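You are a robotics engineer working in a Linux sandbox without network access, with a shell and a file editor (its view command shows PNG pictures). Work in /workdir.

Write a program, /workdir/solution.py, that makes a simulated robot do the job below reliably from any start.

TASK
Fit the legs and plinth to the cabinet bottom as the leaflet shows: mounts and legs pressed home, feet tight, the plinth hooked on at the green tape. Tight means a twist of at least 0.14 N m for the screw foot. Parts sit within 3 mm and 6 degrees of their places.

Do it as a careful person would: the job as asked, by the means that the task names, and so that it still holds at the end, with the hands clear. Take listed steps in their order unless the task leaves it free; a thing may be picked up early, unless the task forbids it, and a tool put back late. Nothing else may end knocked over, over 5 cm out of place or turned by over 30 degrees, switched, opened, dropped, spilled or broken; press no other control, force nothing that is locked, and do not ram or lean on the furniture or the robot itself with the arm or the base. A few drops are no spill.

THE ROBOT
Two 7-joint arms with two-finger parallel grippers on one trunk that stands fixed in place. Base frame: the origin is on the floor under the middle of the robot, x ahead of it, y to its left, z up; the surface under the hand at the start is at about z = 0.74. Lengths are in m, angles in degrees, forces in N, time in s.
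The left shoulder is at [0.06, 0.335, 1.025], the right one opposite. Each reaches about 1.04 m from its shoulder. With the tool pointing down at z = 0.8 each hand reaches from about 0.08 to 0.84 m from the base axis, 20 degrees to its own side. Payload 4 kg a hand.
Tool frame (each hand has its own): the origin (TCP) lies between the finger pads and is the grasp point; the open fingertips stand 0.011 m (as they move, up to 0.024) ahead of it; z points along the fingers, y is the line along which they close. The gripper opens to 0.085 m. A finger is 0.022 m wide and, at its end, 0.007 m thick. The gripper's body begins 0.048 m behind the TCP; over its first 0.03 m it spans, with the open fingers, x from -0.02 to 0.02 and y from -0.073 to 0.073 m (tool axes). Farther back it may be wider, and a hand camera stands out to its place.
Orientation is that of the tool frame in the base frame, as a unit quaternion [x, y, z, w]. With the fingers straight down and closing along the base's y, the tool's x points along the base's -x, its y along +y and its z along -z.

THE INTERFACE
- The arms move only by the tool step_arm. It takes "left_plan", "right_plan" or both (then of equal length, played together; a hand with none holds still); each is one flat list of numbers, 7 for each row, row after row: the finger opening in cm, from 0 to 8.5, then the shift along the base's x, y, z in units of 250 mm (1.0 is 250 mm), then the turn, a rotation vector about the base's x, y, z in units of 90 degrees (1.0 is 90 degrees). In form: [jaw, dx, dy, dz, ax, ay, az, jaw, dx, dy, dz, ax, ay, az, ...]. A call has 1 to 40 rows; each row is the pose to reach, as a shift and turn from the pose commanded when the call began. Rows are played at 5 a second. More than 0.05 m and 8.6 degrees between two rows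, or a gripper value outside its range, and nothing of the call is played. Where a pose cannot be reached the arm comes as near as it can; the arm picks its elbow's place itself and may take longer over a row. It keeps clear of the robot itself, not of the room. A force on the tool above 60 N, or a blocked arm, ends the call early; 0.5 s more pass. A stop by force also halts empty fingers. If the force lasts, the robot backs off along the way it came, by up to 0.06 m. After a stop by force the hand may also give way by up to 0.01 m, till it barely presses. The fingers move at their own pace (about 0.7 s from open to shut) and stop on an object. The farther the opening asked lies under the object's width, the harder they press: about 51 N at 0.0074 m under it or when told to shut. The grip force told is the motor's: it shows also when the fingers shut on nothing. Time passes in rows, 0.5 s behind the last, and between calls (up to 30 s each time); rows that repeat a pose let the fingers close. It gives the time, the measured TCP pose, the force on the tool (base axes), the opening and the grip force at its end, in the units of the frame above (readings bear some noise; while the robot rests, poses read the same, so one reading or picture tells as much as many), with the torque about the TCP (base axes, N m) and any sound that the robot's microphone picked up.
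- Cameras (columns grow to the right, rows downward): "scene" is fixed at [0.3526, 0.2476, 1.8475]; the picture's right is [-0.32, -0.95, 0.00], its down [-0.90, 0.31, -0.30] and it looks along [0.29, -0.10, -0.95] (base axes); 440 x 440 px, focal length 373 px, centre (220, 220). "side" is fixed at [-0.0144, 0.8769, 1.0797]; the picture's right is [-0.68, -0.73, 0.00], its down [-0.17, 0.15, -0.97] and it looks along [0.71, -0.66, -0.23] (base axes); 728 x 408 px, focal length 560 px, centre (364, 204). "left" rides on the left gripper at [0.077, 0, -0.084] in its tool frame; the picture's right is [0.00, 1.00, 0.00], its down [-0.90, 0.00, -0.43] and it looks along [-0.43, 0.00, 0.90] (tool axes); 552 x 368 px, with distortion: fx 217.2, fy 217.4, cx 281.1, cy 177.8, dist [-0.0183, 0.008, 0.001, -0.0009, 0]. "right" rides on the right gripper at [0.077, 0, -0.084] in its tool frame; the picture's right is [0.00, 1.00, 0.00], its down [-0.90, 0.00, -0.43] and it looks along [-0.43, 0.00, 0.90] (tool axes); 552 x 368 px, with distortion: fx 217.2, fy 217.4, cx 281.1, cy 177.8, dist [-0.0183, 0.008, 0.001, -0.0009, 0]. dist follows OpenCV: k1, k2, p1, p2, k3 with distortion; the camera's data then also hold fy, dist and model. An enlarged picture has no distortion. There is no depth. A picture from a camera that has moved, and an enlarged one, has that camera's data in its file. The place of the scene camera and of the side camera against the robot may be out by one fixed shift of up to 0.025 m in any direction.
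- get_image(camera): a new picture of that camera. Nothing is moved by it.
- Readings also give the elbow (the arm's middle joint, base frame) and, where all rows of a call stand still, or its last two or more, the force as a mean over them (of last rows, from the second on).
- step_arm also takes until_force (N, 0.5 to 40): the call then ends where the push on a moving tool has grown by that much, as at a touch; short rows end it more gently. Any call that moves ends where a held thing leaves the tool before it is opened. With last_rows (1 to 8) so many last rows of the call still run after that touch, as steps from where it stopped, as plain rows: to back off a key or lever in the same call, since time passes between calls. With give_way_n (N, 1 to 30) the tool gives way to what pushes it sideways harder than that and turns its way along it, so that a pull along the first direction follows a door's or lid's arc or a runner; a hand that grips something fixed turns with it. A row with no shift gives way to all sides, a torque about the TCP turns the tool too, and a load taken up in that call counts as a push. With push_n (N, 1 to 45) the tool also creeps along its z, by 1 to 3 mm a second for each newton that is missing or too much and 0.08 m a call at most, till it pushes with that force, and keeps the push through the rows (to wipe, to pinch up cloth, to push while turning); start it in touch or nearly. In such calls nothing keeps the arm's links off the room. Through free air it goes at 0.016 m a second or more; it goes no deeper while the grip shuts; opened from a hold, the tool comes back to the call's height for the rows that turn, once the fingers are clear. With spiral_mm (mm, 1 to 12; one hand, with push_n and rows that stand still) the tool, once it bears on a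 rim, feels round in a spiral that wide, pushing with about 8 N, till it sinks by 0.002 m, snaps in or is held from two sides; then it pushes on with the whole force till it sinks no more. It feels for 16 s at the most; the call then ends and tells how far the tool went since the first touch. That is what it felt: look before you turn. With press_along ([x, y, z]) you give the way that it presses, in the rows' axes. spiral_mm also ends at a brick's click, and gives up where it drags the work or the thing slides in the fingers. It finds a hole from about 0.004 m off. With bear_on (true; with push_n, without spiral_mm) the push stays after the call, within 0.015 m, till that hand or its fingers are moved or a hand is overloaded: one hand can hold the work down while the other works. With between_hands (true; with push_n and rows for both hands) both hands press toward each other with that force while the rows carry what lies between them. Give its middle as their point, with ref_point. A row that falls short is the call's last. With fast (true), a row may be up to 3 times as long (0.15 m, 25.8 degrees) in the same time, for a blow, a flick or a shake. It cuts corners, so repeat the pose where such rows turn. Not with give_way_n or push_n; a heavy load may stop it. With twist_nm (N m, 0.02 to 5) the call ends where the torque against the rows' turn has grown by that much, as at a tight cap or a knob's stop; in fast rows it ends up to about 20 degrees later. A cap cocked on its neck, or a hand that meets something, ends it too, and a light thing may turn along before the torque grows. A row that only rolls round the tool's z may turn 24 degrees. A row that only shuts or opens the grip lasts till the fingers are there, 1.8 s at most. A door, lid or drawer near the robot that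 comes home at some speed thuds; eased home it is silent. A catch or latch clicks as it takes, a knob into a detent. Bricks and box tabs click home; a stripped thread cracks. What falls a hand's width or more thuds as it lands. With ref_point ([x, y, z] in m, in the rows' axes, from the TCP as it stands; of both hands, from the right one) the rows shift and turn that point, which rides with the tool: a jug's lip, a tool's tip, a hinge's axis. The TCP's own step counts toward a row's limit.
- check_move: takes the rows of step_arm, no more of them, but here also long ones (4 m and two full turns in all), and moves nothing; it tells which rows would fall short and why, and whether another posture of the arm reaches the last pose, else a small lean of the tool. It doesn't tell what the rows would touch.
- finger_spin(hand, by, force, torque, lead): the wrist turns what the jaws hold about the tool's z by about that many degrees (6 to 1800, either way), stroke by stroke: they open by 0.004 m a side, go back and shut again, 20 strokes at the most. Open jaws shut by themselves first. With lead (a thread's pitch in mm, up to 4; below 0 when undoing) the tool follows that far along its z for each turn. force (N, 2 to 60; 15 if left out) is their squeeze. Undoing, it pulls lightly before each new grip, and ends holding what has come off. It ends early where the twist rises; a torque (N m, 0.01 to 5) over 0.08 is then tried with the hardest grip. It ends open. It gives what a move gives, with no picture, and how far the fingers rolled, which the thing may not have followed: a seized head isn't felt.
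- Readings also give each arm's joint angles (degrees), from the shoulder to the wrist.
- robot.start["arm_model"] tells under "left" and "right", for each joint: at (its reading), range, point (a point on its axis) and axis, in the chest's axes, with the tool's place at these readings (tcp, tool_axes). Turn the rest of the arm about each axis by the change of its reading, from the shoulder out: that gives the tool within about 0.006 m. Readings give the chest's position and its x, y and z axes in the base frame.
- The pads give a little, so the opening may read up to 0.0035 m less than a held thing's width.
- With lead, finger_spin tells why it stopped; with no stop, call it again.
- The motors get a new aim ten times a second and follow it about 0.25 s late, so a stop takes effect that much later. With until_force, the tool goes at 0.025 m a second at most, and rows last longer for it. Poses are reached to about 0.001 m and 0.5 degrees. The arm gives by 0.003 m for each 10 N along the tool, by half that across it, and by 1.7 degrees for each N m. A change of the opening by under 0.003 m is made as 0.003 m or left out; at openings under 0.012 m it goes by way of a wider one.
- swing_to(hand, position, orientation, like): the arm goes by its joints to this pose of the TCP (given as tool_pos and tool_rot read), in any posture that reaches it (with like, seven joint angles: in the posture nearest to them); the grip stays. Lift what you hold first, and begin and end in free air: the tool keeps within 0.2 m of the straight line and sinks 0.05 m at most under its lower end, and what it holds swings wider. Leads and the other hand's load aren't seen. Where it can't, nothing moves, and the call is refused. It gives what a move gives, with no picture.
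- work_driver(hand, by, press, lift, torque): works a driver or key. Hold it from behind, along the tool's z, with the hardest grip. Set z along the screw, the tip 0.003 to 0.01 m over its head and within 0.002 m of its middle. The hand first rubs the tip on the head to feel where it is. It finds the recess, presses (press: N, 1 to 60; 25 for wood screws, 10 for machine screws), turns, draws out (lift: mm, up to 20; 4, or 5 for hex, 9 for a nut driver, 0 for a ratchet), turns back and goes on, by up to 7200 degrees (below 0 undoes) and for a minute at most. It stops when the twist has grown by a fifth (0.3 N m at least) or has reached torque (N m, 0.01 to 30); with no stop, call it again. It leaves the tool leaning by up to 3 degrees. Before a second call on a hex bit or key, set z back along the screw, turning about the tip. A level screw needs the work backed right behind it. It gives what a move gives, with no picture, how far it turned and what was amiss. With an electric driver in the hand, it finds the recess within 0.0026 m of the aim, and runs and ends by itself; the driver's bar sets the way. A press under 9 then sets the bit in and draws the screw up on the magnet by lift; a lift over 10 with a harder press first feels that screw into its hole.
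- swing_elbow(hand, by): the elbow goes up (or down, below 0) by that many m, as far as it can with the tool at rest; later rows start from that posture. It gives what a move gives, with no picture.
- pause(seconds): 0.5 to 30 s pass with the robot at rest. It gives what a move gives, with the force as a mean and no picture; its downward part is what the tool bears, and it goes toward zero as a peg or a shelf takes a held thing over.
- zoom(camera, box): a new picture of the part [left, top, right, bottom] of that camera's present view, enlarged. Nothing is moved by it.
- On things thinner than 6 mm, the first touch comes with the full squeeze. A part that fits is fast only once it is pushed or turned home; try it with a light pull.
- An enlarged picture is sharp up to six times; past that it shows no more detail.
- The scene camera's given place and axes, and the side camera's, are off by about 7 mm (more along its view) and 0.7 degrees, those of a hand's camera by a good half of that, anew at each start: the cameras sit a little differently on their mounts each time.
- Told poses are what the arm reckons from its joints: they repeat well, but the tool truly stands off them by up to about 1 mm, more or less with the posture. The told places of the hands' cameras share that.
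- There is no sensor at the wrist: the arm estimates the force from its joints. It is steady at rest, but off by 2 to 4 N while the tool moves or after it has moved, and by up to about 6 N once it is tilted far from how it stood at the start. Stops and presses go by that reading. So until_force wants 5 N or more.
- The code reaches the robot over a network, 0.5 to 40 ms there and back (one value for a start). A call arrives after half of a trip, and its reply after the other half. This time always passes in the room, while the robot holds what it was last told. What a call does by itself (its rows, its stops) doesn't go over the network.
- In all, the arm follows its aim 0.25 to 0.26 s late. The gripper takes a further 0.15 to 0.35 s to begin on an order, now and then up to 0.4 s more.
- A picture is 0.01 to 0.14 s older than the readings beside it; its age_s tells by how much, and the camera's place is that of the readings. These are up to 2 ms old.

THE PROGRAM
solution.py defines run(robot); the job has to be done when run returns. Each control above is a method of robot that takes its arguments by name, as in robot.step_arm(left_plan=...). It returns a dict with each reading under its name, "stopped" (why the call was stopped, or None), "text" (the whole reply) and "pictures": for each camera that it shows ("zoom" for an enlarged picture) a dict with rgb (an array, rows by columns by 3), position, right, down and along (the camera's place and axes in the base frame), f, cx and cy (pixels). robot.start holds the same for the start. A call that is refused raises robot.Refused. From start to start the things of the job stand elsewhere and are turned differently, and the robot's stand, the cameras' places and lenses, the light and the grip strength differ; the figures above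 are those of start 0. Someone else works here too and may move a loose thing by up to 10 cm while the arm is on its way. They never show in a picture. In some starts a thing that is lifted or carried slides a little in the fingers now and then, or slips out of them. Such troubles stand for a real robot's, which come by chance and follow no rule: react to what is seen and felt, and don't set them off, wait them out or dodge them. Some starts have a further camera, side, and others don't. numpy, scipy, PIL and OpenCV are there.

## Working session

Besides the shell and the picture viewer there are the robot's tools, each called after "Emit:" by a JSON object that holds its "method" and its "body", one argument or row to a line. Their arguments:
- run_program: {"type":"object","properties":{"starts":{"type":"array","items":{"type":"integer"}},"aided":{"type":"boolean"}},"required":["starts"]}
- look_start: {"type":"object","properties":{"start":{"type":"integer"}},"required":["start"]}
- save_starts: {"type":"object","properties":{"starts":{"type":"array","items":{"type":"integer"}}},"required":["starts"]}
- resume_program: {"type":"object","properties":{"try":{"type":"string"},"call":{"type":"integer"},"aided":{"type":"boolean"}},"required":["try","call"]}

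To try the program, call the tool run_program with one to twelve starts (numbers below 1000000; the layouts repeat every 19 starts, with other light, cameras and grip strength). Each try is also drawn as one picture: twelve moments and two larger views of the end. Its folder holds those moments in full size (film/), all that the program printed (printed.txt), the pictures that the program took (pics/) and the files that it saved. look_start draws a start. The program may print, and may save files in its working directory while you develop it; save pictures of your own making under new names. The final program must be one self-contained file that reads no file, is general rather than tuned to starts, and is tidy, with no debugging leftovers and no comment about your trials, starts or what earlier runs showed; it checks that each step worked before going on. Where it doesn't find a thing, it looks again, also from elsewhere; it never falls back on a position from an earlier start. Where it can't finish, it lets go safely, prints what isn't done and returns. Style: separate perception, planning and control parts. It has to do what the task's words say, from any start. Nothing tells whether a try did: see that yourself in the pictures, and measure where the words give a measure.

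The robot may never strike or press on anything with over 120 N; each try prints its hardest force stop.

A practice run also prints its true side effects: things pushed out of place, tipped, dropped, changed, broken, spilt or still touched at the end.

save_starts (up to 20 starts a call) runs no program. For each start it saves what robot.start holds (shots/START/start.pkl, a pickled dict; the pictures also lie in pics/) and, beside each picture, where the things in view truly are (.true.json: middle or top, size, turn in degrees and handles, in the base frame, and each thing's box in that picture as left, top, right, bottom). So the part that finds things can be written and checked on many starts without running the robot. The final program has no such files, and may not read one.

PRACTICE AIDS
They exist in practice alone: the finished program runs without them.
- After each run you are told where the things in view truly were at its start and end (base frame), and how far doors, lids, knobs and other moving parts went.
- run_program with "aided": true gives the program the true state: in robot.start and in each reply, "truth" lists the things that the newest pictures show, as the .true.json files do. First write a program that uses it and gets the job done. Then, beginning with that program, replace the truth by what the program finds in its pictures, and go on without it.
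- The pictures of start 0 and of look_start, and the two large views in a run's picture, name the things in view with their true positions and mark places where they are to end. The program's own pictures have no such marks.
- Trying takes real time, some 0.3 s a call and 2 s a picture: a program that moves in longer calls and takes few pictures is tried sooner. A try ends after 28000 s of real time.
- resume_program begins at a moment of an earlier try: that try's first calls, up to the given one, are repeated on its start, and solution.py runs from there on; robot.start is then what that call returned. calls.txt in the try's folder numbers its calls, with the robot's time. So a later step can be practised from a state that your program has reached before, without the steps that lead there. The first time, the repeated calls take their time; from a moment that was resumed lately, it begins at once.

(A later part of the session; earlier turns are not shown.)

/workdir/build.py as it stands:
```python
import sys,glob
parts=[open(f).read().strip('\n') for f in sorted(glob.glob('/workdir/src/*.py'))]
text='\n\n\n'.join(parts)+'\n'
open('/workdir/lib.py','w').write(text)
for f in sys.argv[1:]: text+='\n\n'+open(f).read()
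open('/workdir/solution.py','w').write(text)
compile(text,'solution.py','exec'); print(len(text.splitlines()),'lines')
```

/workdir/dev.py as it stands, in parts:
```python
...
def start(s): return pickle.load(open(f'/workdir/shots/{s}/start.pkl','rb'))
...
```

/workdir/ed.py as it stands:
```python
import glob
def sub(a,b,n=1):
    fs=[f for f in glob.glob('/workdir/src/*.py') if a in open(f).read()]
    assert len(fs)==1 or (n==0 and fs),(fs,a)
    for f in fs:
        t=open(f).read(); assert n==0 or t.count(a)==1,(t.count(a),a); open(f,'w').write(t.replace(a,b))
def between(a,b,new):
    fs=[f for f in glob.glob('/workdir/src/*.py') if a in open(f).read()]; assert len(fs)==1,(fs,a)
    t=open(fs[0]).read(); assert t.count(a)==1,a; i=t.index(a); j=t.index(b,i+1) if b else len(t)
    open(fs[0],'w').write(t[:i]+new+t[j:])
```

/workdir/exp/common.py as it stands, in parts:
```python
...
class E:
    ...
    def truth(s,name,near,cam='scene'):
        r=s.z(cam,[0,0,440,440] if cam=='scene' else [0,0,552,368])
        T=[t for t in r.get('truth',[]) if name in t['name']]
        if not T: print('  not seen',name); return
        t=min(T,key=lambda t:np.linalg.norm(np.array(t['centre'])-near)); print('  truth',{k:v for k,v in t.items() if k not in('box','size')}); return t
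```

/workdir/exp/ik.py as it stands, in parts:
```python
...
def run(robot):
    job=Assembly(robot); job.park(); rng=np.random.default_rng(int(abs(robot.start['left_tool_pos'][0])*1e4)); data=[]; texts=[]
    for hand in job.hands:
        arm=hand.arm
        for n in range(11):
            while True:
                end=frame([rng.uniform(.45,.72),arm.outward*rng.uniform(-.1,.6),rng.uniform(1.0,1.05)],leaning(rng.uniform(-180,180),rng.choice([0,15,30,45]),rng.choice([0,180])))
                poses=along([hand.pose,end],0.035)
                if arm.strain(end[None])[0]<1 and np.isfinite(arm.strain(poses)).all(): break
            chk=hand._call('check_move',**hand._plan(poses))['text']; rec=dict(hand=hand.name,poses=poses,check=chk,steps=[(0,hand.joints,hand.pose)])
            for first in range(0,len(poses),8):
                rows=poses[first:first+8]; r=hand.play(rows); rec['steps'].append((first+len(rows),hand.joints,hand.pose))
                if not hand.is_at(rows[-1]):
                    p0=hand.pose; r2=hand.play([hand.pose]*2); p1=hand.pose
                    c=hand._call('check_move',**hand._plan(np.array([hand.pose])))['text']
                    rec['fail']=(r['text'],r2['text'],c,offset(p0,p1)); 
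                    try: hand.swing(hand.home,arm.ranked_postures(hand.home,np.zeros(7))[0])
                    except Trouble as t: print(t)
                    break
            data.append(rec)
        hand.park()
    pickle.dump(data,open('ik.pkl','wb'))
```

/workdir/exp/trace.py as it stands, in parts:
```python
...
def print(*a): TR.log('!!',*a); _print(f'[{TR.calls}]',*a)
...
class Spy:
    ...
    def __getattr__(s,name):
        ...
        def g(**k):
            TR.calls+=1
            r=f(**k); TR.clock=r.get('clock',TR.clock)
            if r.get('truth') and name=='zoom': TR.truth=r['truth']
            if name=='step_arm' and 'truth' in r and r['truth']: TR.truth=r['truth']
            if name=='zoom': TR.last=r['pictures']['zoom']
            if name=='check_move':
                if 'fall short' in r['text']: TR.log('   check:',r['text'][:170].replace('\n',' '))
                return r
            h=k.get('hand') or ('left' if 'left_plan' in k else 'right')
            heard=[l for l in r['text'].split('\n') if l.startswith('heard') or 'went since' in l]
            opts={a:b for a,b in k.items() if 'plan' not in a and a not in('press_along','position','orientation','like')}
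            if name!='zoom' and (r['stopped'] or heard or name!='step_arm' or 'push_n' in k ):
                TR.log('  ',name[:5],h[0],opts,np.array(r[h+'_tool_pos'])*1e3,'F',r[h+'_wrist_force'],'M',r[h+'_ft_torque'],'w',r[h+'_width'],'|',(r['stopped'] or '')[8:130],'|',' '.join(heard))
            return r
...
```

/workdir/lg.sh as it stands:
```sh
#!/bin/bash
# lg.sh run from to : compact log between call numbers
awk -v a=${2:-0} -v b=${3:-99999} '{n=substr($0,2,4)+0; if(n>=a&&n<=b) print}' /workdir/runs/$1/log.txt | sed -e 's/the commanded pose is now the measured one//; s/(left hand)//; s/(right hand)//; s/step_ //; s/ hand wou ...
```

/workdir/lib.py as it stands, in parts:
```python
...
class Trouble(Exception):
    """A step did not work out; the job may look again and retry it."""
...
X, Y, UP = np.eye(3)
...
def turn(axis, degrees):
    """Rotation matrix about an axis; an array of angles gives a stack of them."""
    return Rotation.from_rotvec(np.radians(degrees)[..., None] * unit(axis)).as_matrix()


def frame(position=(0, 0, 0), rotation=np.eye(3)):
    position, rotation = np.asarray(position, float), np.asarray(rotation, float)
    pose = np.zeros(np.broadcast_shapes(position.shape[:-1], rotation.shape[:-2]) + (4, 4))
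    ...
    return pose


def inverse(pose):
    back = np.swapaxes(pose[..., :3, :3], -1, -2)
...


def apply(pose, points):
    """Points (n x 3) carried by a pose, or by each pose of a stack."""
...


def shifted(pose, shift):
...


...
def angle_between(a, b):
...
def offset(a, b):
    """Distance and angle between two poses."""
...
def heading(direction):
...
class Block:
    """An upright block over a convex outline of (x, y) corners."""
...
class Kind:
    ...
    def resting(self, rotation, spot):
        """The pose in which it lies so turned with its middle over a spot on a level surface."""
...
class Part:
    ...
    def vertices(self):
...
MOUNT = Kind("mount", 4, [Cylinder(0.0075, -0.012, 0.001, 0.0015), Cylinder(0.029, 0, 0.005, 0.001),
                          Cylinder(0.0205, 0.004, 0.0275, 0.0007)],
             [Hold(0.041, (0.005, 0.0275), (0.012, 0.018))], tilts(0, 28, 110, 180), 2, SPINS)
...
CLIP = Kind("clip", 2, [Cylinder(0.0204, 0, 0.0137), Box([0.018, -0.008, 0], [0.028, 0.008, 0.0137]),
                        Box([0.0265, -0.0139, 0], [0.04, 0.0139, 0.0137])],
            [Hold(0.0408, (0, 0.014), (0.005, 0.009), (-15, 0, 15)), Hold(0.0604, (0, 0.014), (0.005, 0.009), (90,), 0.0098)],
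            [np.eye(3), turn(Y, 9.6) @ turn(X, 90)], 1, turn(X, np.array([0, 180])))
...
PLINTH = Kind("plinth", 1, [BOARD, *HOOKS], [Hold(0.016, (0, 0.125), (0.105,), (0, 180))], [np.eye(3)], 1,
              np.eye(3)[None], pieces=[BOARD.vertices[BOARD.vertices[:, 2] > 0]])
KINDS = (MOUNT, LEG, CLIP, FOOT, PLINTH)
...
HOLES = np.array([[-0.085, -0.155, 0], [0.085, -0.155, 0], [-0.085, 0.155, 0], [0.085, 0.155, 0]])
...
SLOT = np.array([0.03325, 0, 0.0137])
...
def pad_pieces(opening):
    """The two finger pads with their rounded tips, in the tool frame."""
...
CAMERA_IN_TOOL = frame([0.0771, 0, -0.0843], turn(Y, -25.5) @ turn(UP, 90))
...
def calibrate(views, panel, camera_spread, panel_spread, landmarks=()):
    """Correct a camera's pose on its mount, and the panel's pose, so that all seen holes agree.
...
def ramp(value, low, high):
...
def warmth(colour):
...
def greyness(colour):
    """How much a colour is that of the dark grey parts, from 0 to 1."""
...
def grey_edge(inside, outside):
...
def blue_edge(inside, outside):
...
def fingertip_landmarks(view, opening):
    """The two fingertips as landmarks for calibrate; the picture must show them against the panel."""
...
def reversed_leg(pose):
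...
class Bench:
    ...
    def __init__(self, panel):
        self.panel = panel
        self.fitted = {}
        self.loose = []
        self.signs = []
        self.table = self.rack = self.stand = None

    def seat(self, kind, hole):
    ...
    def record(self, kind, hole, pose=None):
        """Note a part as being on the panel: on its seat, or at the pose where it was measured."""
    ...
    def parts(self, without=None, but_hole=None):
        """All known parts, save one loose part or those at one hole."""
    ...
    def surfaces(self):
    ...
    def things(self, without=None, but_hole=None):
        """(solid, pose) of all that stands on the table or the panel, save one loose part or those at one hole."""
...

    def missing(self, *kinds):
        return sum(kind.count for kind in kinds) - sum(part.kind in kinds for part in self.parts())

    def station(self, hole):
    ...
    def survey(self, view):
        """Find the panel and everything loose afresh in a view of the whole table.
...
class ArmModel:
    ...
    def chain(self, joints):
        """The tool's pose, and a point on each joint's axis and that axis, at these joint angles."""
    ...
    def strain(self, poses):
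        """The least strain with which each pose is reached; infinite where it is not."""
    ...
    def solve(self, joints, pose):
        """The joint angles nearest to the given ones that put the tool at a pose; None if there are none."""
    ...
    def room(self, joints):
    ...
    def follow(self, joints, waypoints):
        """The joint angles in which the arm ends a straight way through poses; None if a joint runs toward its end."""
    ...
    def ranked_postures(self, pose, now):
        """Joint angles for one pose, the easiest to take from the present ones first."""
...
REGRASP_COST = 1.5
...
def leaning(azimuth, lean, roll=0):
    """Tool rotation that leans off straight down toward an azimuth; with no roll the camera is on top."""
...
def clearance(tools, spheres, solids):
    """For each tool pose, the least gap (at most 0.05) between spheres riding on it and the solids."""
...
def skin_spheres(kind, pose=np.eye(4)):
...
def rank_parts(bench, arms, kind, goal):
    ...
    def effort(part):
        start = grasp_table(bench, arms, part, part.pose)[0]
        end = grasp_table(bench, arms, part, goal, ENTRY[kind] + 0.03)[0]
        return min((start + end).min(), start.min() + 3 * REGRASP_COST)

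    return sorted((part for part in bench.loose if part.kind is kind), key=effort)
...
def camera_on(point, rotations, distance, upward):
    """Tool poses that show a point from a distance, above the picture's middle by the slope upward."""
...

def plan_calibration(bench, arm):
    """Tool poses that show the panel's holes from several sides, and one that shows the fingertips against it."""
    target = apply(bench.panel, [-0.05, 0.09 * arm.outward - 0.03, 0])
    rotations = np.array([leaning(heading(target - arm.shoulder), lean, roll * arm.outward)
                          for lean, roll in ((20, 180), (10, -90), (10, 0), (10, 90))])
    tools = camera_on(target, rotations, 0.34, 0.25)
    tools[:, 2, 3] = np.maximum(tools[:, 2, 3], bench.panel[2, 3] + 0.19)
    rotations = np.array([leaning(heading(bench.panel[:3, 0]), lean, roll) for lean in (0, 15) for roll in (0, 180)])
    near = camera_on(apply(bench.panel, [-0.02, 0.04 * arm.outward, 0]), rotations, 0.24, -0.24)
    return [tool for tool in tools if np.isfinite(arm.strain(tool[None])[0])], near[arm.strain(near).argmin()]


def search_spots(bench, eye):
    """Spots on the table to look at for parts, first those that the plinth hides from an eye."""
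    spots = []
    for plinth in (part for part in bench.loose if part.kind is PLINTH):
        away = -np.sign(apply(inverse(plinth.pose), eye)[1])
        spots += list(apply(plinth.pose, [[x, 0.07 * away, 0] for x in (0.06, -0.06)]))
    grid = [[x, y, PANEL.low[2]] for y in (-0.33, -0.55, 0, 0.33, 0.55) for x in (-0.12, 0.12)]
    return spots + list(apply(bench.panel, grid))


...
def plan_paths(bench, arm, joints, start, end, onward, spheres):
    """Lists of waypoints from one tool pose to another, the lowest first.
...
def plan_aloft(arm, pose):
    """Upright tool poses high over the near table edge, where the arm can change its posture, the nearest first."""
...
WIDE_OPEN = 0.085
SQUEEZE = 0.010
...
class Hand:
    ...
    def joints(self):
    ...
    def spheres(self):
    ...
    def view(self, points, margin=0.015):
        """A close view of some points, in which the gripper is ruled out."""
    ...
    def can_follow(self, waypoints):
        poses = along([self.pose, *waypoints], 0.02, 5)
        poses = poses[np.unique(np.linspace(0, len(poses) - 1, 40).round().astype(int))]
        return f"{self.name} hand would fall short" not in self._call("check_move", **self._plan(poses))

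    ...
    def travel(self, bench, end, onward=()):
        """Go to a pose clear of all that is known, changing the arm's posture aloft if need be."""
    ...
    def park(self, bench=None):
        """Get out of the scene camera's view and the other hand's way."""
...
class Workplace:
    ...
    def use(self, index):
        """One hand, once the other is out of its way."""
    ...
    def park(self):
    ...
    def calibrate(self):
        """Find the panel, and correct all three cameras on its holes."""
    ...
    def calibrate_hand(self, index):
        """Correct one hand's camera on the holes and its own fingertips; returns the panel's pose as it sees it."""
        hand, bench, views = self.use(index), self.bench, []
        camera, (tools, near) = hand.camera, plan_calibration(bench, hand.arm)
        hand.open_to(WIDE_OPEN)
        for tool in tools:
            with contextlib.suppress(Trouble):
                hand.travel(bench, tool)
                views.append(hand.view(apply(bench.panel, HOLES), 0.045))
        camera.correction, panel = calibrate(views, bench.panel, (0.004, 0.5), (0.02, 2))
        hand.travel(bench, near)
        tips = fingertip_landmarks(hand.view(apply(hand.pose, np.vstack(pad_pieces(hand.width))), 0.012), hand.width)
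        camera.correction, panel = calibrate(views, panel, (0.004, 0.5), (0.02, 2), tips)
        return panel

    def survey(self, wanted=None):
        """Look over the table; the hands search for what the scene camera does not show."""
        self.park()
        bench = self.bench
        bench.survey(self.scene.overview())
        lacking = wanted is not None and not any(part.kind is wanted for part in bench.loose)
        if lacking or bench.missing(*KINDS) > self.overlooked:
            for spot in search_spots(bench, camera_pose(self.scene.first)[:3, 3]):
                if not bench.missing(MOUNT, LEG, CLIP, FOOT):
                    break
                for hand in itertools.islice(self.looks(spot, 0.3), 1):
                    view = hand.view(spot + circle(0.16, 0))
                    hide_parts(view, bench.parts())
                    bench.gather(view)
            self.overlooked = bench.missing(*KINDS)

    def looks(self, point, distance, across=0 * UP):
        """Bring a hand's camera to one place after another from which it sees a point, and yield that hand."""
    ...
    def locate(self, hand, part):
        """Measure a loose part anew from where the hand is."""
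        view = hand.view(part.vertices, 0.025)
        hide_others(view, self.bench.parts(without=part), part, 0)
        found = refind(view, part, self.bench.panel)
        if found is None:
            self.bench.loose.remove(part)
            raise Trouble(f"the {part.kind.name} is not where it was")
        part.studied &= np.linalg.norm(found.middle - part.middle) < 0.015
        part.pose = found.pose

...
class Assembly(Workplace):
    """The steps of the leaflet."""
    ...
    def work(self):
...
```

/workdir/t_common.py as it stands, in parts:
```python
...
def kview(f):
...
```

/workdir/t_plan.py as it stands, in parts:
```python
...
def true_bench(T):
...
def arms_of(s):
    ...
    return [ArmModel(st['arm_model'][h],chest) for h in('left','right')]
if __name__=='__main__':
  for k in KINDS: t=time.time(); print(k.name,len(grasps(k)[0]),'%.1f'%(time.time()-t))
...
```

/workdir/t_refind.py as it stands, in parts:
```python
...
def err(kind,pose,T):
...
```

View /workdir/view/a.jpg

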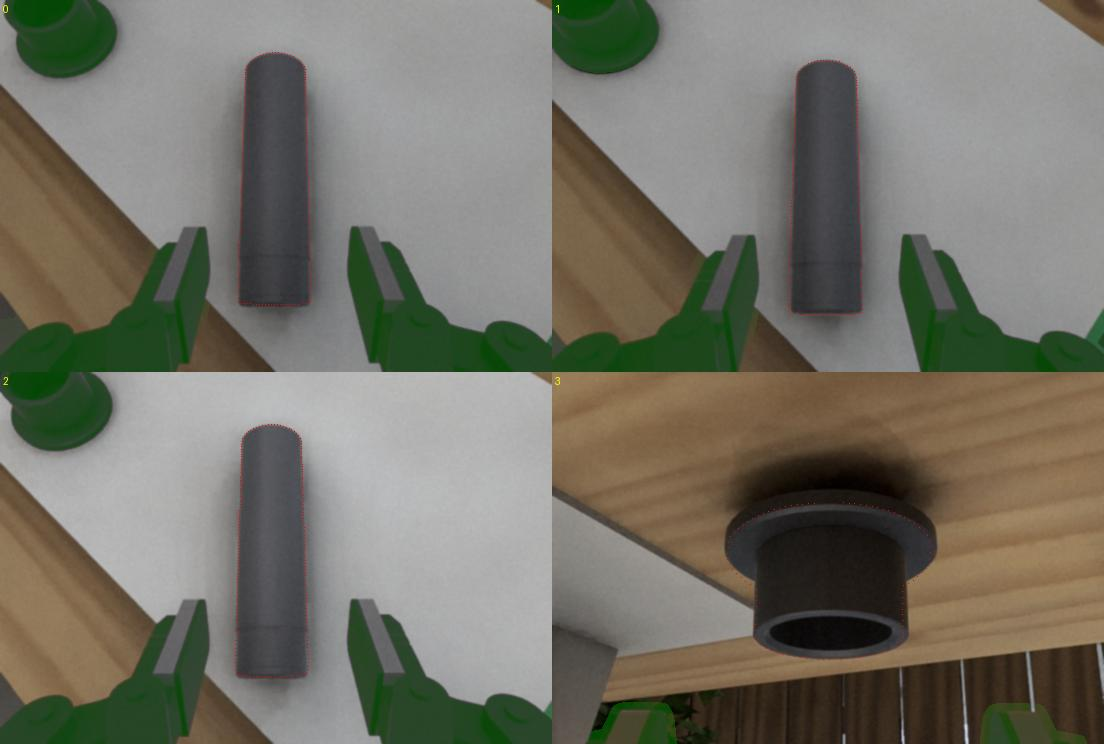

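```bash
cd /workdir && W=150 ./lg.sh 015_start17 375 420 | grep -v check | head -20; cat > t_dbg.py <<'E'
from t_plan import *
for run in ('015_start17','015_start3','015_start13'):
    out=[]
    for f in sorted(glob.glob(f'runs/{run}/k*_refind.pkl')+glob.glob(f'runs/{run}/k*_sight.pkl')):
        v,d=kview(f); c=v.colours[v.hidden==0]; w=c[warmth(c)>0.4]
        h=c[(abs(warmth(c))<0.1)&(c.mean(1)>130)]
        out.append(f"{f[-15:-4].strip('/k')[:6]}:{np.percentile(w[:,0],80) if len(w)>3000 else 0:.0f}/{np.percentile(h,90) if len(h)>3000 else 0:.0f}")
    print(run,' '.join(out))
E
python3 t_dbg.py
```

```text
[ 378 614.4] refind leg sup 0.89 moved [-0.2 -0.4 -0.5] err [ 0.1 0.3 -0.5] tilt 90.0/90 yaw 44.8/-45.0
[ 379 614.4] seam 1.3 err [ 0.1 0.3 -0.5] tilt 90.0/90 yaw 44.8/-45.0
[ 380 614.4] seam 20.3 err [ 0.1 0.3 -0.5] tilt 90.0/90 yaw -135.2/-45.0
[ 380 614.4] plan leg [569.1 112.3 773.5] R cost 1.0 lean 45 w 0.032 final True cpu 0.5
[ 388 631.6] refind leg None
[ 388 631.6] !! Trouble: the leg is not where it was.
[ 390 635.3] === leg 2 attempt 1
[ 398 643.3] survey panel err [0.5 0.4 0.1] yaw 1.40/1.0 loose c c f f f f l missing [0, 0, 0, 0, 1] signs 3 rack True
[ 403 656.0] refind leg sup 0.86 moved [-0. 0.3 -0.4] err [ 0.3 1.1 -0.4] tilt 90.0/90 yaw 44.7/-45.0
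[ 404 656.0] seam 0.8 err [ 0.3 1.1 -0.4] tilt 90.0/90 yaw 44.7/-45.0
[ 405 656.0] seam 19.1 err [ 0.3 1.1 -0.4] tilt 90.0/90 yaw -135.3/-45.0
[ 405 656.0] plan leg [569.3 113.1 773.6] R cost 1.0 lean 45 w 0.032 final True cpu 0.5
[ 413 671.7] refind leg None
[ 413 671.7] !! Trouble: the leg is not where it was.
[ 415 675.2] === leg 2 attempt 2
015_start17 0091_r:237/0 0100_s:154/205 0121_r:172/228 0129_s:137/195 0149_r:197/243 0157_s:181/239 0177_r:182/0 0186_s:0/229 0206_r:192/149 0212_r:226/246 0221_s:171/226 0241_r:204/147 0247_r:214/255 0256_s:150/220 0276_r:168/176 0282_r:184/191 0303_r:138/177 0318_r:166/229 0328_r:140/179 0342_r:206/145 0349_r:239/168 0358_s:188/223 0378_r:154/215 0388_r:144/184 0403_r:153/214 0413_r:123/159 0428_r:144/200 0438_r:138/177 0453_r:154/213 0463_r:118/157 0478_r:151/210 0488_r:135/176 0503_r:159/221 0513_r:138/180
015_start3 0075_r:184/0 0092_r:171/0 0111_r:160/216 0119_s:155/220 0140_r:175/221 0148_s:103/196 0168_r:148/0 0177_s:164/236 0198_r:169/226 0207_s:181/213 0227_r:164/0 0233_r:170/0 0253_r:166/0 0259_r:166/0 0276_r:192/247 0286_s:160/209 0306_r:162/0 0312_r:194/0 0328_r:182/234 0338_s:148/212 0358_r:162/0 0365_r:173/0 0374_s:180/209 0394_r:146/0 0400_r:147/0 0416_r:180/229 0426_s:185/231 0447_r:179/0 0456_s:189/241 0472_s:145/208 0489_r:137/0 0498_s:173/214 0507_s:165/214 0527_r:161/0 0535_s:161/215 0543_s:160/221 0601_r:167/207 0610_s:135/210 0618_s:154/219 0678_r:159/0 0687_s:181/233 0699_s:179/216 0758_r:159/0 0767_s:175/225 0779_s:175/220 0838_r:181/241 0842_r:170/224 0850_s:177/219 0859_s:167/222
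015_start13 0073_r:143/0 0082_s:96/157 0102_r:112/153 0110_s:118/152 0130_r:150/182 0139_s:92/177 0159_r:114/0 0168_s:135/188 0188_r:146/0 0194_r:133/0 0211_r:133/180 0220_s:147/192 0233_s:126/165 0252_r:128/0 0258_r:138/0 0267_s:133/186 0280_s:126/177 0299_r:129/0 0306_r:128/0 0323_r:148/185 0332_s:145/175 0352_r:122/0 0359_r:115/0 0376_r:0/185 0385_s:140/181 0440_r:139/0 0488_r:145/186 0496_s:129/174 0506_s:120/167 0520_r:145/0 0529_s:149/206 0541_s:150/185 0555_r:132/164 0563_s:125/165 0571_s:129/177 0634_r:134/171 0644_s:113/165 0652_s:120/175 0718_r:180/0 0774_r:165/0 0828_r:144/145 0836_s:171/219 0844_s:144/188 0903_r:123/0 0912_s:155/175 0921_s:140/184 0982_r:161/235 0987_r:163/219 0995_s:181/230 1008_s:133/182
```

```bash
cd /workdir && cp lib.py lib_old.py && cat > e.py <<'E'
from ed import *
between('''def grey_edge(''','''def blue_edge(''','''def grey_edge(inside, outside):
    """How much two colours are those of a grey part and of the warmer wood or the whiter panel behind it."""
    warmer, light = warmth(outside) - warmth(inside), outside.mean(axis=-1)
    whiter = ramp(light + 250 * warmer, 90, 125) * ramp(light / (inside.mean(axis=-1) + 6) + 2 * warmer, 1.3, 1.7)
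    return greyness(inside) * np.maximum(ramp(warmer, 0.12, 0.35), whiter)


''')
E
python3 e.py && python3 build.py && python3 t_refind.py 015 | grep -v "start18.*leg"; cat > t_held.py <<'E'
from t_refind import *
import lib_old
def both(name,kn,v,*a):
    return globals()[name](v,K[kn],*a), getattr(lib_old,name)(v,{k.name:k for k in lib_old.KINDS}[kn],*a)
E=[]
for f in sorted(sum([glob.glob(f'runs/{r}*/k*_held.pkl') for r in sys.argv[1:]],[])):
    v,d=kview(f); k=K[d['kind']]; tool=v.told@inverse(CAMERA_IN_TOOL)
    rs=both('find_held',k.name,v,d['believed'])
    e=[err(k,tool@r,d['truth']) if r is not None else (np.nan,np.nan) for r in (*rs,d['believed'])]; E.append(np.ravel(e))
    if not (e[0][0]<2.5 and e[0][1]<2): print(f[5:],k.name,np.round(e,1).ravel())
print(len(E),np.nanpercentile(E,[50,90,99],axis=0),np.isnan(E).sum(0))
E
python3 t_held.py 015
```

```text
2075 lines
015_start16/k0210_refind.pkl leg believed [53.5  0. ] found None
015_start18/k0199_refind.pkl mount believed [2.8 0. ] found (array([9.9, 0. ]), np.float64(0.88))
015_start18/k0203_refind.pkl mount believed [10.2  0. ] found (array([9.7, 0. ]), np.float64(0.84))
274 [0.73 1.36 2.63] 30.777841329574585
015_start13/k0331_held.pkl leg [nan nan nan nan 0.6 0.4]
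015_start13/k0384_held.pkl leg [nan nan nan nan 0.9 0.1]
015_start15/k0350_held.pkl leg [3.1 2.7 1.2 6.2 0.7 0.2]
015_start16/k0252_held.pkl leg [3.1 5.6 3.1 5.6 2.1 5.6]
015_start16/k0339_held.pkl leg [nan nan nan nan 0.6 0.4]
015_start18/k0416_held.pkl leg [0.6 2.  0.6 1.7 1.  0.3]
015_start2/k0328_held.pkl leg [3.  0.5 2.9 0.5 2.5 0.5]
015_start3/k0206_held.pkl mount [1.7 2.7 1.7 2.7 2.7 2.7]
015_start3/k0425_held.pkl leg [nan nan nan nan 0.3 0.2]
015_start5/k0887_held.pkl plinth [0.8 2.6 0.8 2.6 1.3 0.3]
151 [[0.77 0.24 0.77 0.25 0.76 0.23]
 [1.65 0.58 1.62 0.56 1.48 0.54]
 [3.02 2.7  2.69 4.33 2.59 3.23]] [4 4 7 7 0 0]
```

```bash
cd /workdir && python3 montage.py view/a.jpg 3 0.9 runs/015_start13/v0331_held.jpg runs/015_start15/v0350_held.jpg runs/015_start16/v0252_held.jpg runs/015_start16/v0339_held.jpg runs/015_start3/v0206_held.jpg runs/015_start5/v0887_held.jpg; W=200 ./lg.sh 015_start16 246 265 | grep -v check;  W=200 ./lg.sh 015_start3 70 100 | grep -v check; W=200 ./lg.sh 015_start3 230 242 | grep -v check
```

```text
[ 252 418.5] held leg shift [-0.1 0. -1.9] turn [-0.1 0. 0.1] err [-0.8 3. 0.2] tilt 0.4/6 yaw -120.6/82.0 | before err [-0.3 2. -1.4] tilt 0.4/6 yaw -114.6/82.0
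[ 253 418.5] sight 1 True [0.9 0.3 0. ] panel err [ 0.8 0.2 -0.2] yaw -0.97/-1.0
[ 256 425.1] l {'push_n': 45} [721.4 0.7 830.9] F [-20.1, 10.4, 45.4] M [-0.44, 0.39, 0.41] w 0.0316 | | heard: snap
[ 260 430.4] === leg 3 attempt 0
[ 70 92.2] survey panel err [-0.1 -1. 0.4] yaw 4.46/4.0 loose p c c m m m f f f l f l l l m missing [0, 0, 0, 0, 0] signs 1 rack True
[ 70 92.2] plan mount [730.7 483.4 760.6] L cost 0.6 lean 17 w 0.041 final True cpu 0.2
[ 75 106.1] refind mount sup 1.19 moved [-0.8 1. -0.3] err [-0.1 -0.5 0.3] tilt 28.0/28 yaw 88.1/-17.0
[ 77 109.7] !! Trouble: something is in the fingers' way.
[ 79 114.1] === mount 1 attempt 1
[ 87 119.1] survey panel err [-0.1 -1. 0.4] yaw 4.46/4.0 loose p c c m m m f f f f l l l l m missing [0, 0, 0, 0, 0] signs 1 rack True
[ 87 119.1] plan mount [730.7 483.5 760.5] L cost 0.6 lean 17 w 0.041 final True cpu 0.2
[ 92 131.3] refind mount sup 1.20 moved [-0.5 0.8 0.6] err [ 0.2 -0.6 1.1] tilt 28.0/28 yaw 88.4/-17.0
[ 96 139.0] l {} [726.8 490.5 824.3] F [-0.3, -1.3, -0.7] M [0.1, 0.02, -0.27] w 0.0312 | in row 4 : the held thing left the tool; | 
[ 96 139.0] !! Trouble: the mount slipped out of the fingers.
[ 98 142.4] === mount 1 attempt 2
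[ 233 351.2] refind leg sup 1.14 moved [-0.3 -1. -0.5] err [-0.4 -0.8 -0.3] tilt 90.0/90 yaw 32.6/33.0
[ 239 359.8] l {} [537. 585.4 859.5] F [-0.2, -1.3, 0.6] M [0.21, 0.05, 0.01] w 0.0215 | in row 4 : the held thing left the tool; | 
[ 239 359.8] !! Trouble: the leg slipped out of the fingers.
[ 241 363.8] === leg 1 attempt 1
```

View /workdir/view/a.jpg

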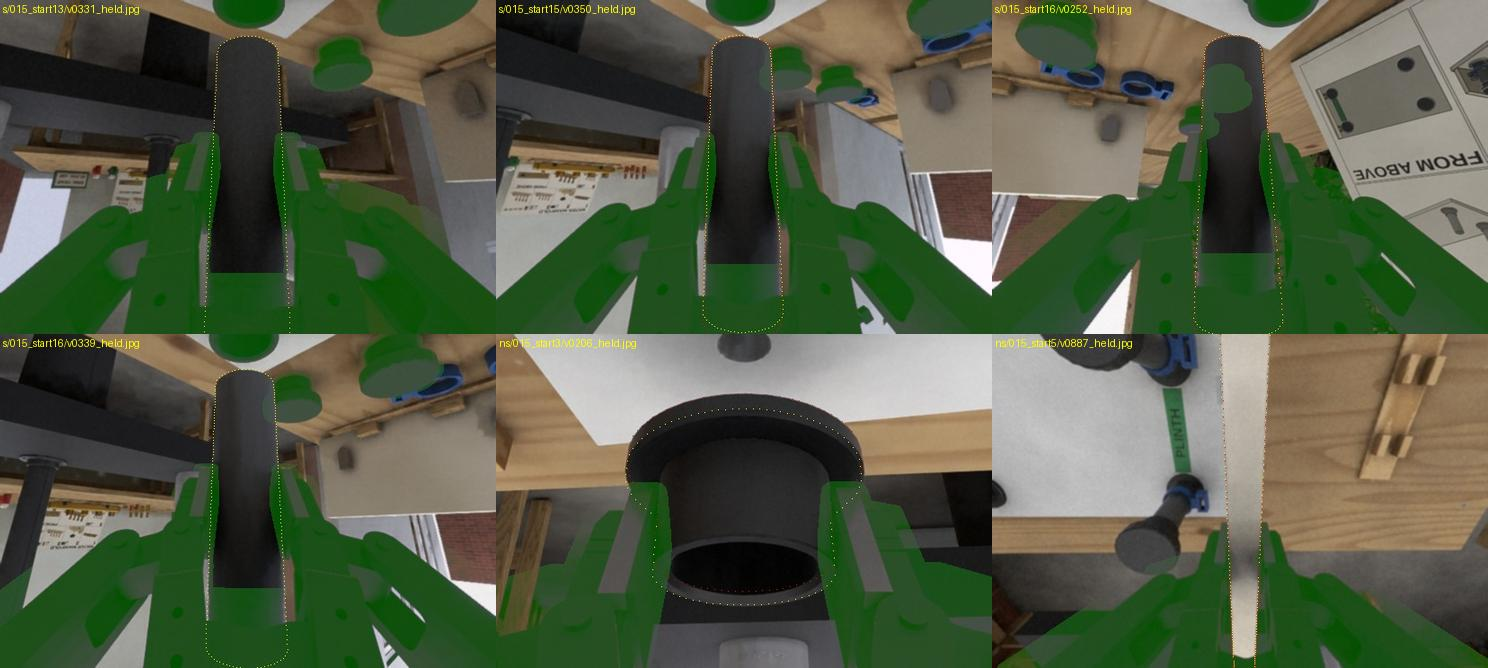

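```bash
cd /workdir && cat > e.py <<'E'
from ed import *
sub('''        self.signs = []
''','''        self.signs = []
        self.doubts = []
''')
sub('''    def missing(self, *kinds):
        return sum(kind.count for kind in kinds) - sum(part.kind in kinds for part in self.parts())
''','''    def doubted(self, part):
        """Whether a part lies at a place where a close look has shown none."""
        return any(np.linalg.norm(part.middle - place) < 0.02 for place in self.doubts)

    def missing(self, *kinds):
        return sum(kind.count for kind in kinds) - sum(part.kind in kinds and not self.doubted(part) for part in self.parts())
''')
sub('''            self.bench.loose.remove(part)
            raise Trouble(f"the {part.kind.name} is not where it was")''','''            self.bench.loose.remove(part)
            self.bench.doubts.append(part.middle)
            raise Trouble(f"the {part.kind.name} is not where it was")''')
sub('''        return min((start + end).min(), start.min() + 3 * REGRASP_COST)
''','''        return bench.doubted(part), min((start + end).min(), start.min() + 3 * REGRASP_COST)
''')
sub('''        lacking = wanted is not None and not any(part.kind is wanted for part in bench.loose)
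''','''        lacking = not any(part.kind is wanted and not bench.doubted(part) for part in bench.loose)
''')
sub('''    def survey(self, wanted=None):''','''    def survey(self, wanted):''')
between('''def plan_calibration(''','''def search_spots(''','''def plan_calibration(bench, arm):
    """Tool poses that show the panel's holes from several sides, and poses that show the fingertips against it."""
    target = apply(bench.panel, [-0.05, 0.09 * arm.outward - 0.03, 0])
    azimuth = heading(target - arm.shoulder)
    rotations = np.array([leaning(azimuth, lean, roll * arm.outward) for lean, roll in ((20, 180), (10, -90), (10, 0), (10, 90))])
    far = camera_on(target, rotations, 0.34, 0.25)
    far[:, 2, 3] = np.maximum(far[:, 2, 3], bench.panel[2, 3] + 0.19)
    rotations = np.array([leaning(azimuth * share, lean, roll) for share in (0, 1) for lean in (0, 15, 30) for roll in (0, 180)])
    near = camera_on(apply(bench.panel, [-0.02, 0.06 * arm.outward, 0]), rotations, 0.24, -0.24)
    return far[np.isfinite(arm.strain(far))], near[np.argsort(arm.strain(near))[:3]]


''')
between('''        hand, bench, views = self.use(index), self.bench, []''','''    def survey(self, wanted):''','''        hand, bench, views, tips = self.use(index), self.bench, [], []
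        far, near = plan_calibration(bench, hand.arm)
        hand.open_to(WIDE_OPEN)
        for tool in far:
            with contextlib.suppress(Trouble):
                hand.travel(bench, tool)
                views.append(hand.view(apply(bench.panel, HOLES), 0.045))
        hand.camera.correction, panel = calibrate(views, bench.panel, (0.004, 0.5), (0.02, 2))
        for tool in itertools.takewhile(lambda tool: not tips, near):
            with contextlib.suppress(Trouble):
                hand.travel(bench, tool)
                tips = fingertip_landmarks(hand.view(apply(hand.pose, np.vstack(pad_pieces(hand.width))), 0.012), hand.width)
        hand.camera.correction, panel = calibrate(views, panel, (0.004, 0.5), (0.02, 2), tips)
        return panel

''')
E
python3 e.py && python3 build.py && cat > t_dry.py <<'E'
"""Kinematic dry run: real planner + control, perfect perception, no physics."""
from t_plan import *
import lib, traceback
class Fake:
    class Refused(Exception): pass
    def __init__(s,n):
        s.start=start(n); s.arms=dict(zip(('left','right'),arms_of(n))); s.r=dict(s.start); s.rows=s.swings=0; s.minroom=99; s.lowest=9; s.short=0
        s.q={h:s.arms[h].solve(np.array(s.r[h+'_joint angles']),s.pose(h)) for h in s.arms}
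    def pose(s,h): return frame(s.r[h+'_tool_pos'],Rotation.from_quat(s.r[h+'_tool_rot']).as_matrix())
    def put(s,h,q,T):
        s.q[h]=q; s.r[h+'_joint angles']=q.copy(); s.r[h+'_tool_pos']=T[:3,3].copy(); s.r[h+'_tool_rot']=Rotation.from_matrix(T[:3,:3]).as_quat()
    def track(s,k,real):
        h='left' if 'left_plan' in k else 'right'; rows=np.reshape(k[h+'_plan'],(-1,7)); T0=s.pose(h); q=s.q[h]; arm=s.arms[h]; prev=T0
        assert len(rows)<=40
        for r in rows:
            T=frame(T0[:3,3]+r[1:4]*.25,Rotation.from_rotvec(r[4:]*90,degrees=True).as_matrix()@T0[:3,:3])
            if real: d=offset(prev,T); assert d[0]<.05 and d[1]<8.6,d
            n=arm.solve(q,T)
            if n is None or arm.room(n).min()<0:
                if real: s.short+=1; s.put(h,q,prev)
                return h,False
            q,prev=n,T
            if real: s.rows+=1; s.minroom=min(s.minroom,arm.room(q)[[0,1,2,4,6]].min()); s.lowest=min(s.lowest,arm.chain(q)[1][3,2])
        if real: s.put(h,q,prev); s.r[h+'_width']=rows[-1,0]/100+(0.01 if s.grip else 0)
        return h,True
    grip=False
    def step_arm(s,**k):
        s.track(k,True); return dict(s.r,text='heard: snap' if k.get('push_n')==45 else '',stopped=None)
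    def check_move(s,**k):
        h,ok=s.track(k,False); t='' if ok else h+' hand would fall short'; return {'text':t,t:1}
    def swing_to(s,hand,position,orientation,like):
        T=frame(position,Rotation.from_quat(orientation).as_matrix()); q=s.arms[hand].solve(np.array(like),T); s.put(hand,q,T); s.swings+=1
        return dict(s.r,text='',stopped=None)
def dry(n,seed=None):
    R=Fake(n); job=Assembly(R); T=truth(n); B=true_bench(T); notes=[]; rng=np.random.default_rng(seed)
    for k in KINDS:
        while B.missing(k):
            p=Part(k,k.resting(turn(UP,rng.uniform(0,360))@k.rests[0],apply(B.panel,[rng.uniform(-.15,.15),rng.uniform(-.65,-.3),-.018])))
            if clearance(p.pose[None],skin_spheres(k),B.things())[0]>.02: B.loose.append(p)
    for p in B.loose: p.studied=False
    ms=np.array([p.pose[:3,3] for p in B.loose if p.kind is MOUNT])
    if ms[:,2].min()>.755: d=ms-ms.mean(0); B.rack=frame(ms.mean(0),turn(UP,heading(np.linalg.svd(d)[2][0])))
    B.stand=[p.pose for p in B.loose if p.kind is PLINTH][0]
    B.signs=[Block(apply(B.panel,[[0.19,-.2,0],[0.19,.2,0],[.4,.2,0],[.4,-.2,0]])[:,:2],.74,1.05)]
    def cal():
        job.park(); job.bench=B
        for i in (0,1):
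            h=job.use(i); far,near=plan_calibration(B,h.arm)
            if len(far)<4: notes.append(f'far{len(far)}')
            for t in [*far,near[0]]:
                try: h.travel(B,t)
                except Trouble as e: notes.append('cal:'+str(e))
    job.calibrate=cal; job.survey=lambda w:job.park(); job.locate=lambda h,p:None; job.check_load=lambda h:None; job.sight=lambda h,hole:True
    job.find_panel_again=job.park
    def read(leg):
        for h in job.looks(leg.middle,0.2,leg.pose[:3,2]): return leg.pose if rng.random()<.5 else reversed_leg(leg.pose)
        raise Trouble('no look')
    job.read_leg=read
    def inspect(kind,hole):
        for h in job.looks(apply(B.seat(kind,hole),SLOT if kind is CLIP else kind.vertices[:,2].max()*UP),0.27):
            bad=kind in(CLIP,PLINTH) and not hasattr(job,f'i{kind.name}{hole}'); setattr(job,f'i{kind.name}{hole}',1)
            return B.record(kind,hole,B.seat(kind,hole)@(frame(rotation=turn(UP,rng.uniform(-25,25))) if bad and kind is CLIP else frame([.003*bad,0,0])))
        raise Trouble('no look')
    job.inspect=inspect
    for h in job.hands:
        def grip(w,h=h): h.jaw=w-SQUEEZE; R.r[h.name+'_width']=h.readings[h.name+'_width']=w; R.grip=True
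        def open_to(o,h=h,f=h.open_to): R.grip=False; f(o)
        def twist(st,tq,left,h=h,f=h.twist): a,_=f(st,tq,left); return (a,False) if left>a else (max(left,0),True)
        h.grip,h.open_to,h.twist=grip,open_to,twist
    def fit(kind,hole,attempt,f=job.fit):
        try: f(kind,hole,attempt)
        except Trouble as e:
            tb=[x.name for x in traceback.extract_tb(e.__traceback__)][2:]; notes.append(f'{kind.name}{hole}: {e} {tb}'); raise
    job.fit=fit; lib.print=lambda *a:notes.append(a[0]) if a[0].startswith('Not') else None
    n_put=[0]; pd=job.put_down
    def put_down(*a): n_put[0]+=1; return pd(*a)
    job.put_down=put_down
    t0=time.time(); job.work()
    print(n,f'cpu {time.time()-t0:.0f} rows {R.rows} swings {R.swings} regrasps {n_put[0]} room {R.minroom:.0f} elbow {R.lowest:.2f} short {R.short}',*notes,sep='\n   ',flush=True)
if __name__=='__main__':
    for a in sys.argv[1:]: dry(int(a)%100,int(a))
E
export OMP_NUM_THREADS=1 OPENBLAS_NUM_THREADS=1; (timeout 550 python3 t_dry.py 0 1 2 3 4 5 6 7 8 9 > d1.txt 2>&1 &) ; timeout 550 python3 t_dry.py 10 11 12 13 14 15 16 17 18 > d2.txt 2>&1; sleep 20; cat d1.txt d2.txt | cut -c1-220
```

```text
2083 lines
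0
   cpu 47 rows 4291 swings 4 regrasps 4 room 5 elbow 1.10 short 0
   clip0: the left hand finds no way ['put_on', 'enter', 'line_up', 'travel']
1
   cpu 37 rows 1537 swings 2 regrasps 2 room 21 elbow 1.08 short 0
   clip0: there is no way to take the clip to its place ['put_on', 'fetch', 'plan_move']
   clip0: there is no way to take the clip to its place ['put_on', 'fetch', 'plan_move']
   clip0: there is no way to take the clip to its place ['put_on', 'fetch', 'plan_move']
   clip0: there is no way to take the clip to its place ['put_on', 'fetch', 'plan_move']
   clip0: there is no way to take the clip to its place ['put_on', 'fetch', 'plan_move']
   clip0: there is no way to take the clip to its place ['put_on', 'fetch', 'plan_move']
   Not done: clip at the near hole at the tape; foot at the far hole at the tape; foot at the far hole away from the tape; foot at the near hole at the tape; foot at the near hole away from the tape; plinth
2
   cpu 41 rows 3988 swings 4 regrasps 1 room 17 elbow 0.96 short 0
3
   cpu 41 rows 3943 swings 4 regrasps 1 room 22 elbow 1.06 short 0
4
   cpu 50 rows 4052 swings 4 regrasps 2 room 9 elbow 0.98 short 0
5
   cpu 42 rows 4326 swings 3 regrasps 3 room 22 elbow 1.08 short 0
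6
   cpu 17 rows 962 swings 3 regrasps 0 room 17 elbow 1.03 short 6
   leg1: the left hand did not arrive: out of reach ['put_on', 'let_go', 'move']
   leg1: the left hand finds no way ['park', 'park', 'travel']
   leg1: the left hand finds no way ['park', 'park', 'travel']
   leg1: the left hand finds no way ['park', 'park', 'travel']
   leg1: the leg does not go home ['press_home']
   leg1: the leg does not go home ['press_home']
   Not done: leg at the far hole at the tape; leg at the far hole away from the tape; leg at the near hole at the tape; leg at the near hole away from the tape; clip at the far hole at the tape; clip at the near hole at 
7
   cpu 40 rows 4243 swings 5 regrasps 2 room 22 elbow 1.00 short 0
8
   cpu 45 rows 4190 swings 4 regrasps 4 room 13 elbow 1.04 short 0
9
   cpu 23 rows 4059 swings 3 regrasps 2 room 20 elbow 1.09 short 0
10
   cpu 40 rows 4072 swings 4 regrasps 3 room 25 elbow 1.02 short 0
11
   cpu 43 rows 4080 swings 3 regrasps 1 room 8 elbow 1.09 short 0
12
   cpu 45 rows 3994 swings 2 regrasps 2 room 24 elbow 1.10 short 0
13
   cpu 64 rows 4251 swings 3 regrasps 2 room 11 elbow 1.14 short 0
   clip1: the left hand finds no way ['put_on', 'fetch', 'approach', 'travel']
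   clip1: the left hand finds no way ['put_on', 'fetch', 'approach', 'travel']
   clip1: the right hand finds no way ['put_on', 'fetch', 'approach', 'use', 'park', 'travel']
   clip1: the right hand finds no way ['put_on', '<lambda>', 'park', 'park', 'travel']
14
   cpu 52 rows 3997 swings 4 regrasps 1 room 17 elbow 1.08 short 0
15
   cpu 77 rows 3569 swings 3 regrasps 3 room 3 elbow 1.09 short 0
   foot2: the left hand finds no way ['put_on', 'fetch', 'approach', 'travel']
   foot2: the left hand finds no way ['put_on', 'fetch', 'approach', 'travel']
   foot2: the left hand finds no way ['put_on', 'fetch', 'approach', 'travel']
   foot2: the left hand finds no way ['put_on', 'fetch', 'approach', 'travel']
   foot2: the left hand finds no way ['put_on', 'fetch', 'approach', 'travel']
   foot2: the left hand finds no way ['put_on', 'fetch', 'approach', 'travel']
   Not done: foot at the near hole away from the tape; plinth
16
   cpu 42 rows 4333 swings 4 regrasps 3 room 6 elbow 1.06 short 0
17
   cpu 24 rows 3989 swings 3 regrasps 1 room 23 elbow 1.03 short 0
18
   cpu 4 rows 554 swings 2 regrasps 0 room 21 elbow 1.21 short 0
   mount2: there is no way to take the mount to its place ['put_on', 'fetch', 'plan_move']
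   mount2: there is no way to take the mount to its place ['put_on', 'fetch', 'plan_move']
   mount2: there is no way to take the mount to its place ['put_on', 'fetch', 'plan_move']
   mount2: there is no way to take the mount to its place ['put_on', 'fetch', 'plan_move']
   mount2: there is no way to take the mount to its place ['put_on', 'fetch', 'plan_move']
   mount2: there is no way to take the mount to its place ['put_on', 'fetch', 'plan_move']
   Not done: mount at the near hole away from the tape; leg at the far hole at the tape; leg at the far hole away from the tape; leg at the near hole at the tape; leg at the near hole away from the tape; clip at the far 
```

```bash
cd /workdir && python3 - <<'E'
t=open('t_dry.py').read()
t=t.replace("def dry(n,seed=None):",'''def why(h,b,end,onward):
    arm,sp=h.arm,h.spheres(); sol=b.things()+b.surfaces(); f=lambda T:f"{T[:3,3]} lean {angle_between(T[:3,2],-UP):.0f} az {heading(T[:3,2]):.0f} gap {clearance(T[None],sp,sol)[0]*1e3:.1f} strain {arm.strain(T[None])[0]:.1f}"
    o=[f'start {f(h.pose)} q {h.joints.round()}',f'end {f(end)}']+[f'onward {f(T)}' for T in list(onward)[:2]]
    for q in list(arm.ranked_postures(end,h.joints))[:3]:
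        o.append(f'  q {q.round()} onward {arm.follow(q,[end,*onward,end]) is not None} up '+str([len(list(itertools.islice(plan_paths(b,arm,q,end,a,(),sp),1))) for a in plan_aloft(arm,end)])+str([arm.follow(q,[end,shifted(end,UP*(1.08-end[2,3])),a]) is not None for a in plan_aloft(arm,end)]))
    o.append('  from start up '+str([len(list(itertools.islice(plan_paths(b,arm,h.joints,h.pose,a,(),sp),1))) for a in plan_aloft(arm,h.pose)])+str([arm.follow(h.joints,[h.pose,shifted(h.pose,UP*(1.08-h.pose[2,3])),a]) is not None for a in plan_aloft(arm,h.pose)]))
    return '\\n      '.join(o)
def dry(n,seed=None):''')
t=t.replace("        h.grip,h.open_to,h.twist=grip,open_to,twist\n",'''        def travel(b,end,onward=(),h=h,f=h.travel):
            try: f(b,end,onward)
            except Trouble:
                if V and sum(x.startswith('start') for x in notes)<2: notes.append(why(h,b,end,onward))
                raise
        h.grip,h.open_to,h.twist,h.travel=grip,open_to,twist,travel
''')
t=t.replace("notes.append(f'{kind.name}{hole}: {e} {tb}'); raise","notes.append(f'{kind.name}{hole}: {e} {[x for x in tb if x!=\"travel\"]}'+(str([p.middle for p in B.loose if p.kind is kind]) if 'there is' in str(e) else '')); raise")
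t=t.replace("*notes,sep='\\n   '","*[x[:60] if x[:3]=='Not' else x for x in dict.fromkeys(notes)],sep='\\n   '").replace("print(n,f'cpu","print(f'{seed} cpu")
t=t.replace("class Fake:","V=os.environ.get('V')\nclass Fake:")
open('t_dry.py','w').write(t)
E
cat > dry.sh <<'E'
#!/bin/bash
cd /workdir; export OMP_NUM_THREADS=1 OPENBLAS_NUM_THREADS=1
printf '%s\n' "$@" | xargs -P2 -I{} sh -c 'python3 t_dry.py {} > /tmp/dry_{}.txt 2>&1'
for a in "$@"; do cut -c1-230 /tmp/dry_$a.txt; done
E
chmod +x dry.sh; V=1 ./dry.sh 0 1 6 13 15 18
```

```text
0 cpu 36 rows 4291 swings 4 regrasps 4 room 5 elbow 1.10 short 0
   start [ 0.59 -0.23  0.8 ] lean 45 az -6 gap 14.1 strain 0.1 q [-115.  -63. -165.   66. -134.  -32.  -91.]
      end [0.58 0.03 0.94] lean 45 az -105 gap 30.0 strain 0.0
      onward [0.56 0.01 0.91] lean 45 az -105 gap 3.7 strain 0.0
      onward [0.56 0.01 0.81] lean 45 az -105 gap 0.5 strain 0.0
        q [ -4.  50. -26.  72. -28.  65. -75.] onward True up [1, 1, 1, 1, 1][True, True, True, False, True]
        q [-15.  59. -54.  71.  -1.  61. -93.] onward True up [1, 0, 1, 1, 1][True, False, True, False, True]
        q [  9.  47.   0.  72. -47.  74. -64.] onward True up [1, 1, 1, 1, 1][True, True, True, False, True]
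        from start up [0, 0, 0, 0, 0][False, False, False, False, False]
   clip0: the left hand finds no way ['put_on', 'enter', 'line_up']
1 cpu 24 rows 1537 swings 2 regrasps 2 room 21 elbow 1.08 short 0
   clip0: there is no way to take the clip to its place ['put_on', 'fetch', 'plan_move'][array([0.88, 0.01, 0.75])]
   Not done: clip at the near hole at the tape; foot at the far
6 cpu 9 rows 962 swings 3 regrasps 0 room 17 elbow 1.03 short 6
   leg1: the left hand did not arrive: out of reach ['put_on', 'let_go', 'move']
   start [0.72 0.13 0.85] lean 60 az -78 gap 15.5 strain 0.1 q [  25.   88.   85.   71.   40. -117.  112.]
      end [0.25 0.68 1.08] lean 0 az -130 gap 50.0 strain 0.0
        q [-62.  12.   0.  87.  -0.  81.  12.] onward True up [1, 1, 1, 1, 1][True, True, True, True, True]
        q [-101.   20.  -55.   85.   16.   84.   -4.] onward True up [1, 1, 1, 1, 1][True, True, True, True, True]
        q [-20.  16.  56.  88. -13.  83.  26.] onward True up [1, 1, 1, 1, 1][True, True, True, True, True]
        from start up [0, 0, 0, 0, 0][False, False, False, False, False]
   leg1: the left hand finds no way ['park', 'park']
   start [0.72 0.13 0.85] lean 60 az -78 gap 19.8 strain 0.1 q [  25.   88.   85.   71.   40. -117.  112.]
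      end [0.25 0.68 1.08] lean 0 az -130 gap 50.0 strain 0.0
        q [-62.  12.   0.  87.  -0.  81.  12.] onward True up [1, 1, 1, 1, 1][True, True, True, True, True]
        q [-101.   20.  -55.   85.   16.   84.   -4.] onward True up [1, 1, 1, 1, 1][True, True, True, True, True]
        q [-20.  16.  56.  88. -13.  83.  26.] onward True up [1, 1, 1, 1, 1][True, True, True, True, True]
        from start up [0, 0, 0, 0, 0][False, False, False, False, False]
   leg1: the leg does not go home ['press_home']
   Not done: leg at the far hole at the tape; leg at the far ho
13 cpu 41 rows 4251 swings 3 regrasps 2 room 11 elbow 1.14 short 0
   start [0.25 0.68 1.08] lean 0 az -156 gap 50.0 strain 0.0 q [-66.  12.  -6.  86.   1.  81.  10.]
      end [ 0.54 -0.28  0.81] lean 45 az 11 gap 30.4 strain 0.4
      onward [ 0.59 -0.28  0.76] lean 45 az 11 gap 2.5 strain 0.8
        q [68. 76. -0. 32. 48. 70. 85.] onward True up [0, 0, 0, 0, 0][False, False, False, False, False]
        q [ 63.  77. -21.  31.  68.  75.  81.] onward True up [0, 0, 0, 0, 0][False, False, False, False, False]
        q [73. 76. 21. 33. 27. 66. 90.] onward True up [0, 0, 0, 0, 0][False, False, False, False, False]
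        from start up [1, 1, 1, 1, 1][True, True, True, True, True]
   clip1: the left hand finds no way ['put_on', 'fetch', 'approach']
   clip1: the right hand finds no way ['put_on', 'fetch', 'approach', 'use', 'park']
   clip1: the right hand finds no way ['put_on', '<lambda>', 'park', 'park']
15 cpu 52 rows 3569 swings 3 regrasps 3 room 3 elbow 1.09 short 0
   start [0.25 0.68 1.08] lean 0 az -130 gap 50.0 strain 0.0 q [-111.   37.  -89.   85.   37.   94.  -26.]
      end [ 0.6  -0.16  0.84] lean 15 az -43 gap 29.8 strain 0.0
      onward [ 0.61 -0.17  0.77] lean 15 az -43 gap 7.3 strain 0.0
        q [ 34.  60. -23.  52.  24.  57. -11.] onward True up [0, 0, 0, 0, 0][False, False, False, False, False]
        q [42. 57. -0. 53. -0. 55.  1.] onward True up [0, 0, 0, 0, 0][False, False, False, False, False]
        q [ 26.  66. -50.  52.  51.  64. -23.] onward True up [0, 0, 0, 0, 0][False, False, False, False, False]
        from start up [1, 1, 1, 1, 1][True, True, True, True, True]
   foot2: the left hand finds no way ['put_on', 'fetch', 'approach']
   Not done: foot at the near hole away from the tape; plinth
18 cpu 4 rows 554 swings 2 regrasps 0 room 21 elbow 1.21 short 0
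   mount2: there is no way to take the mount to its place ['put_on', 'fetch', 'plan_move'][array([0.96, 0.38, 0.76])]
   Not done: mount at the near hole away from the tape; leg at 
```

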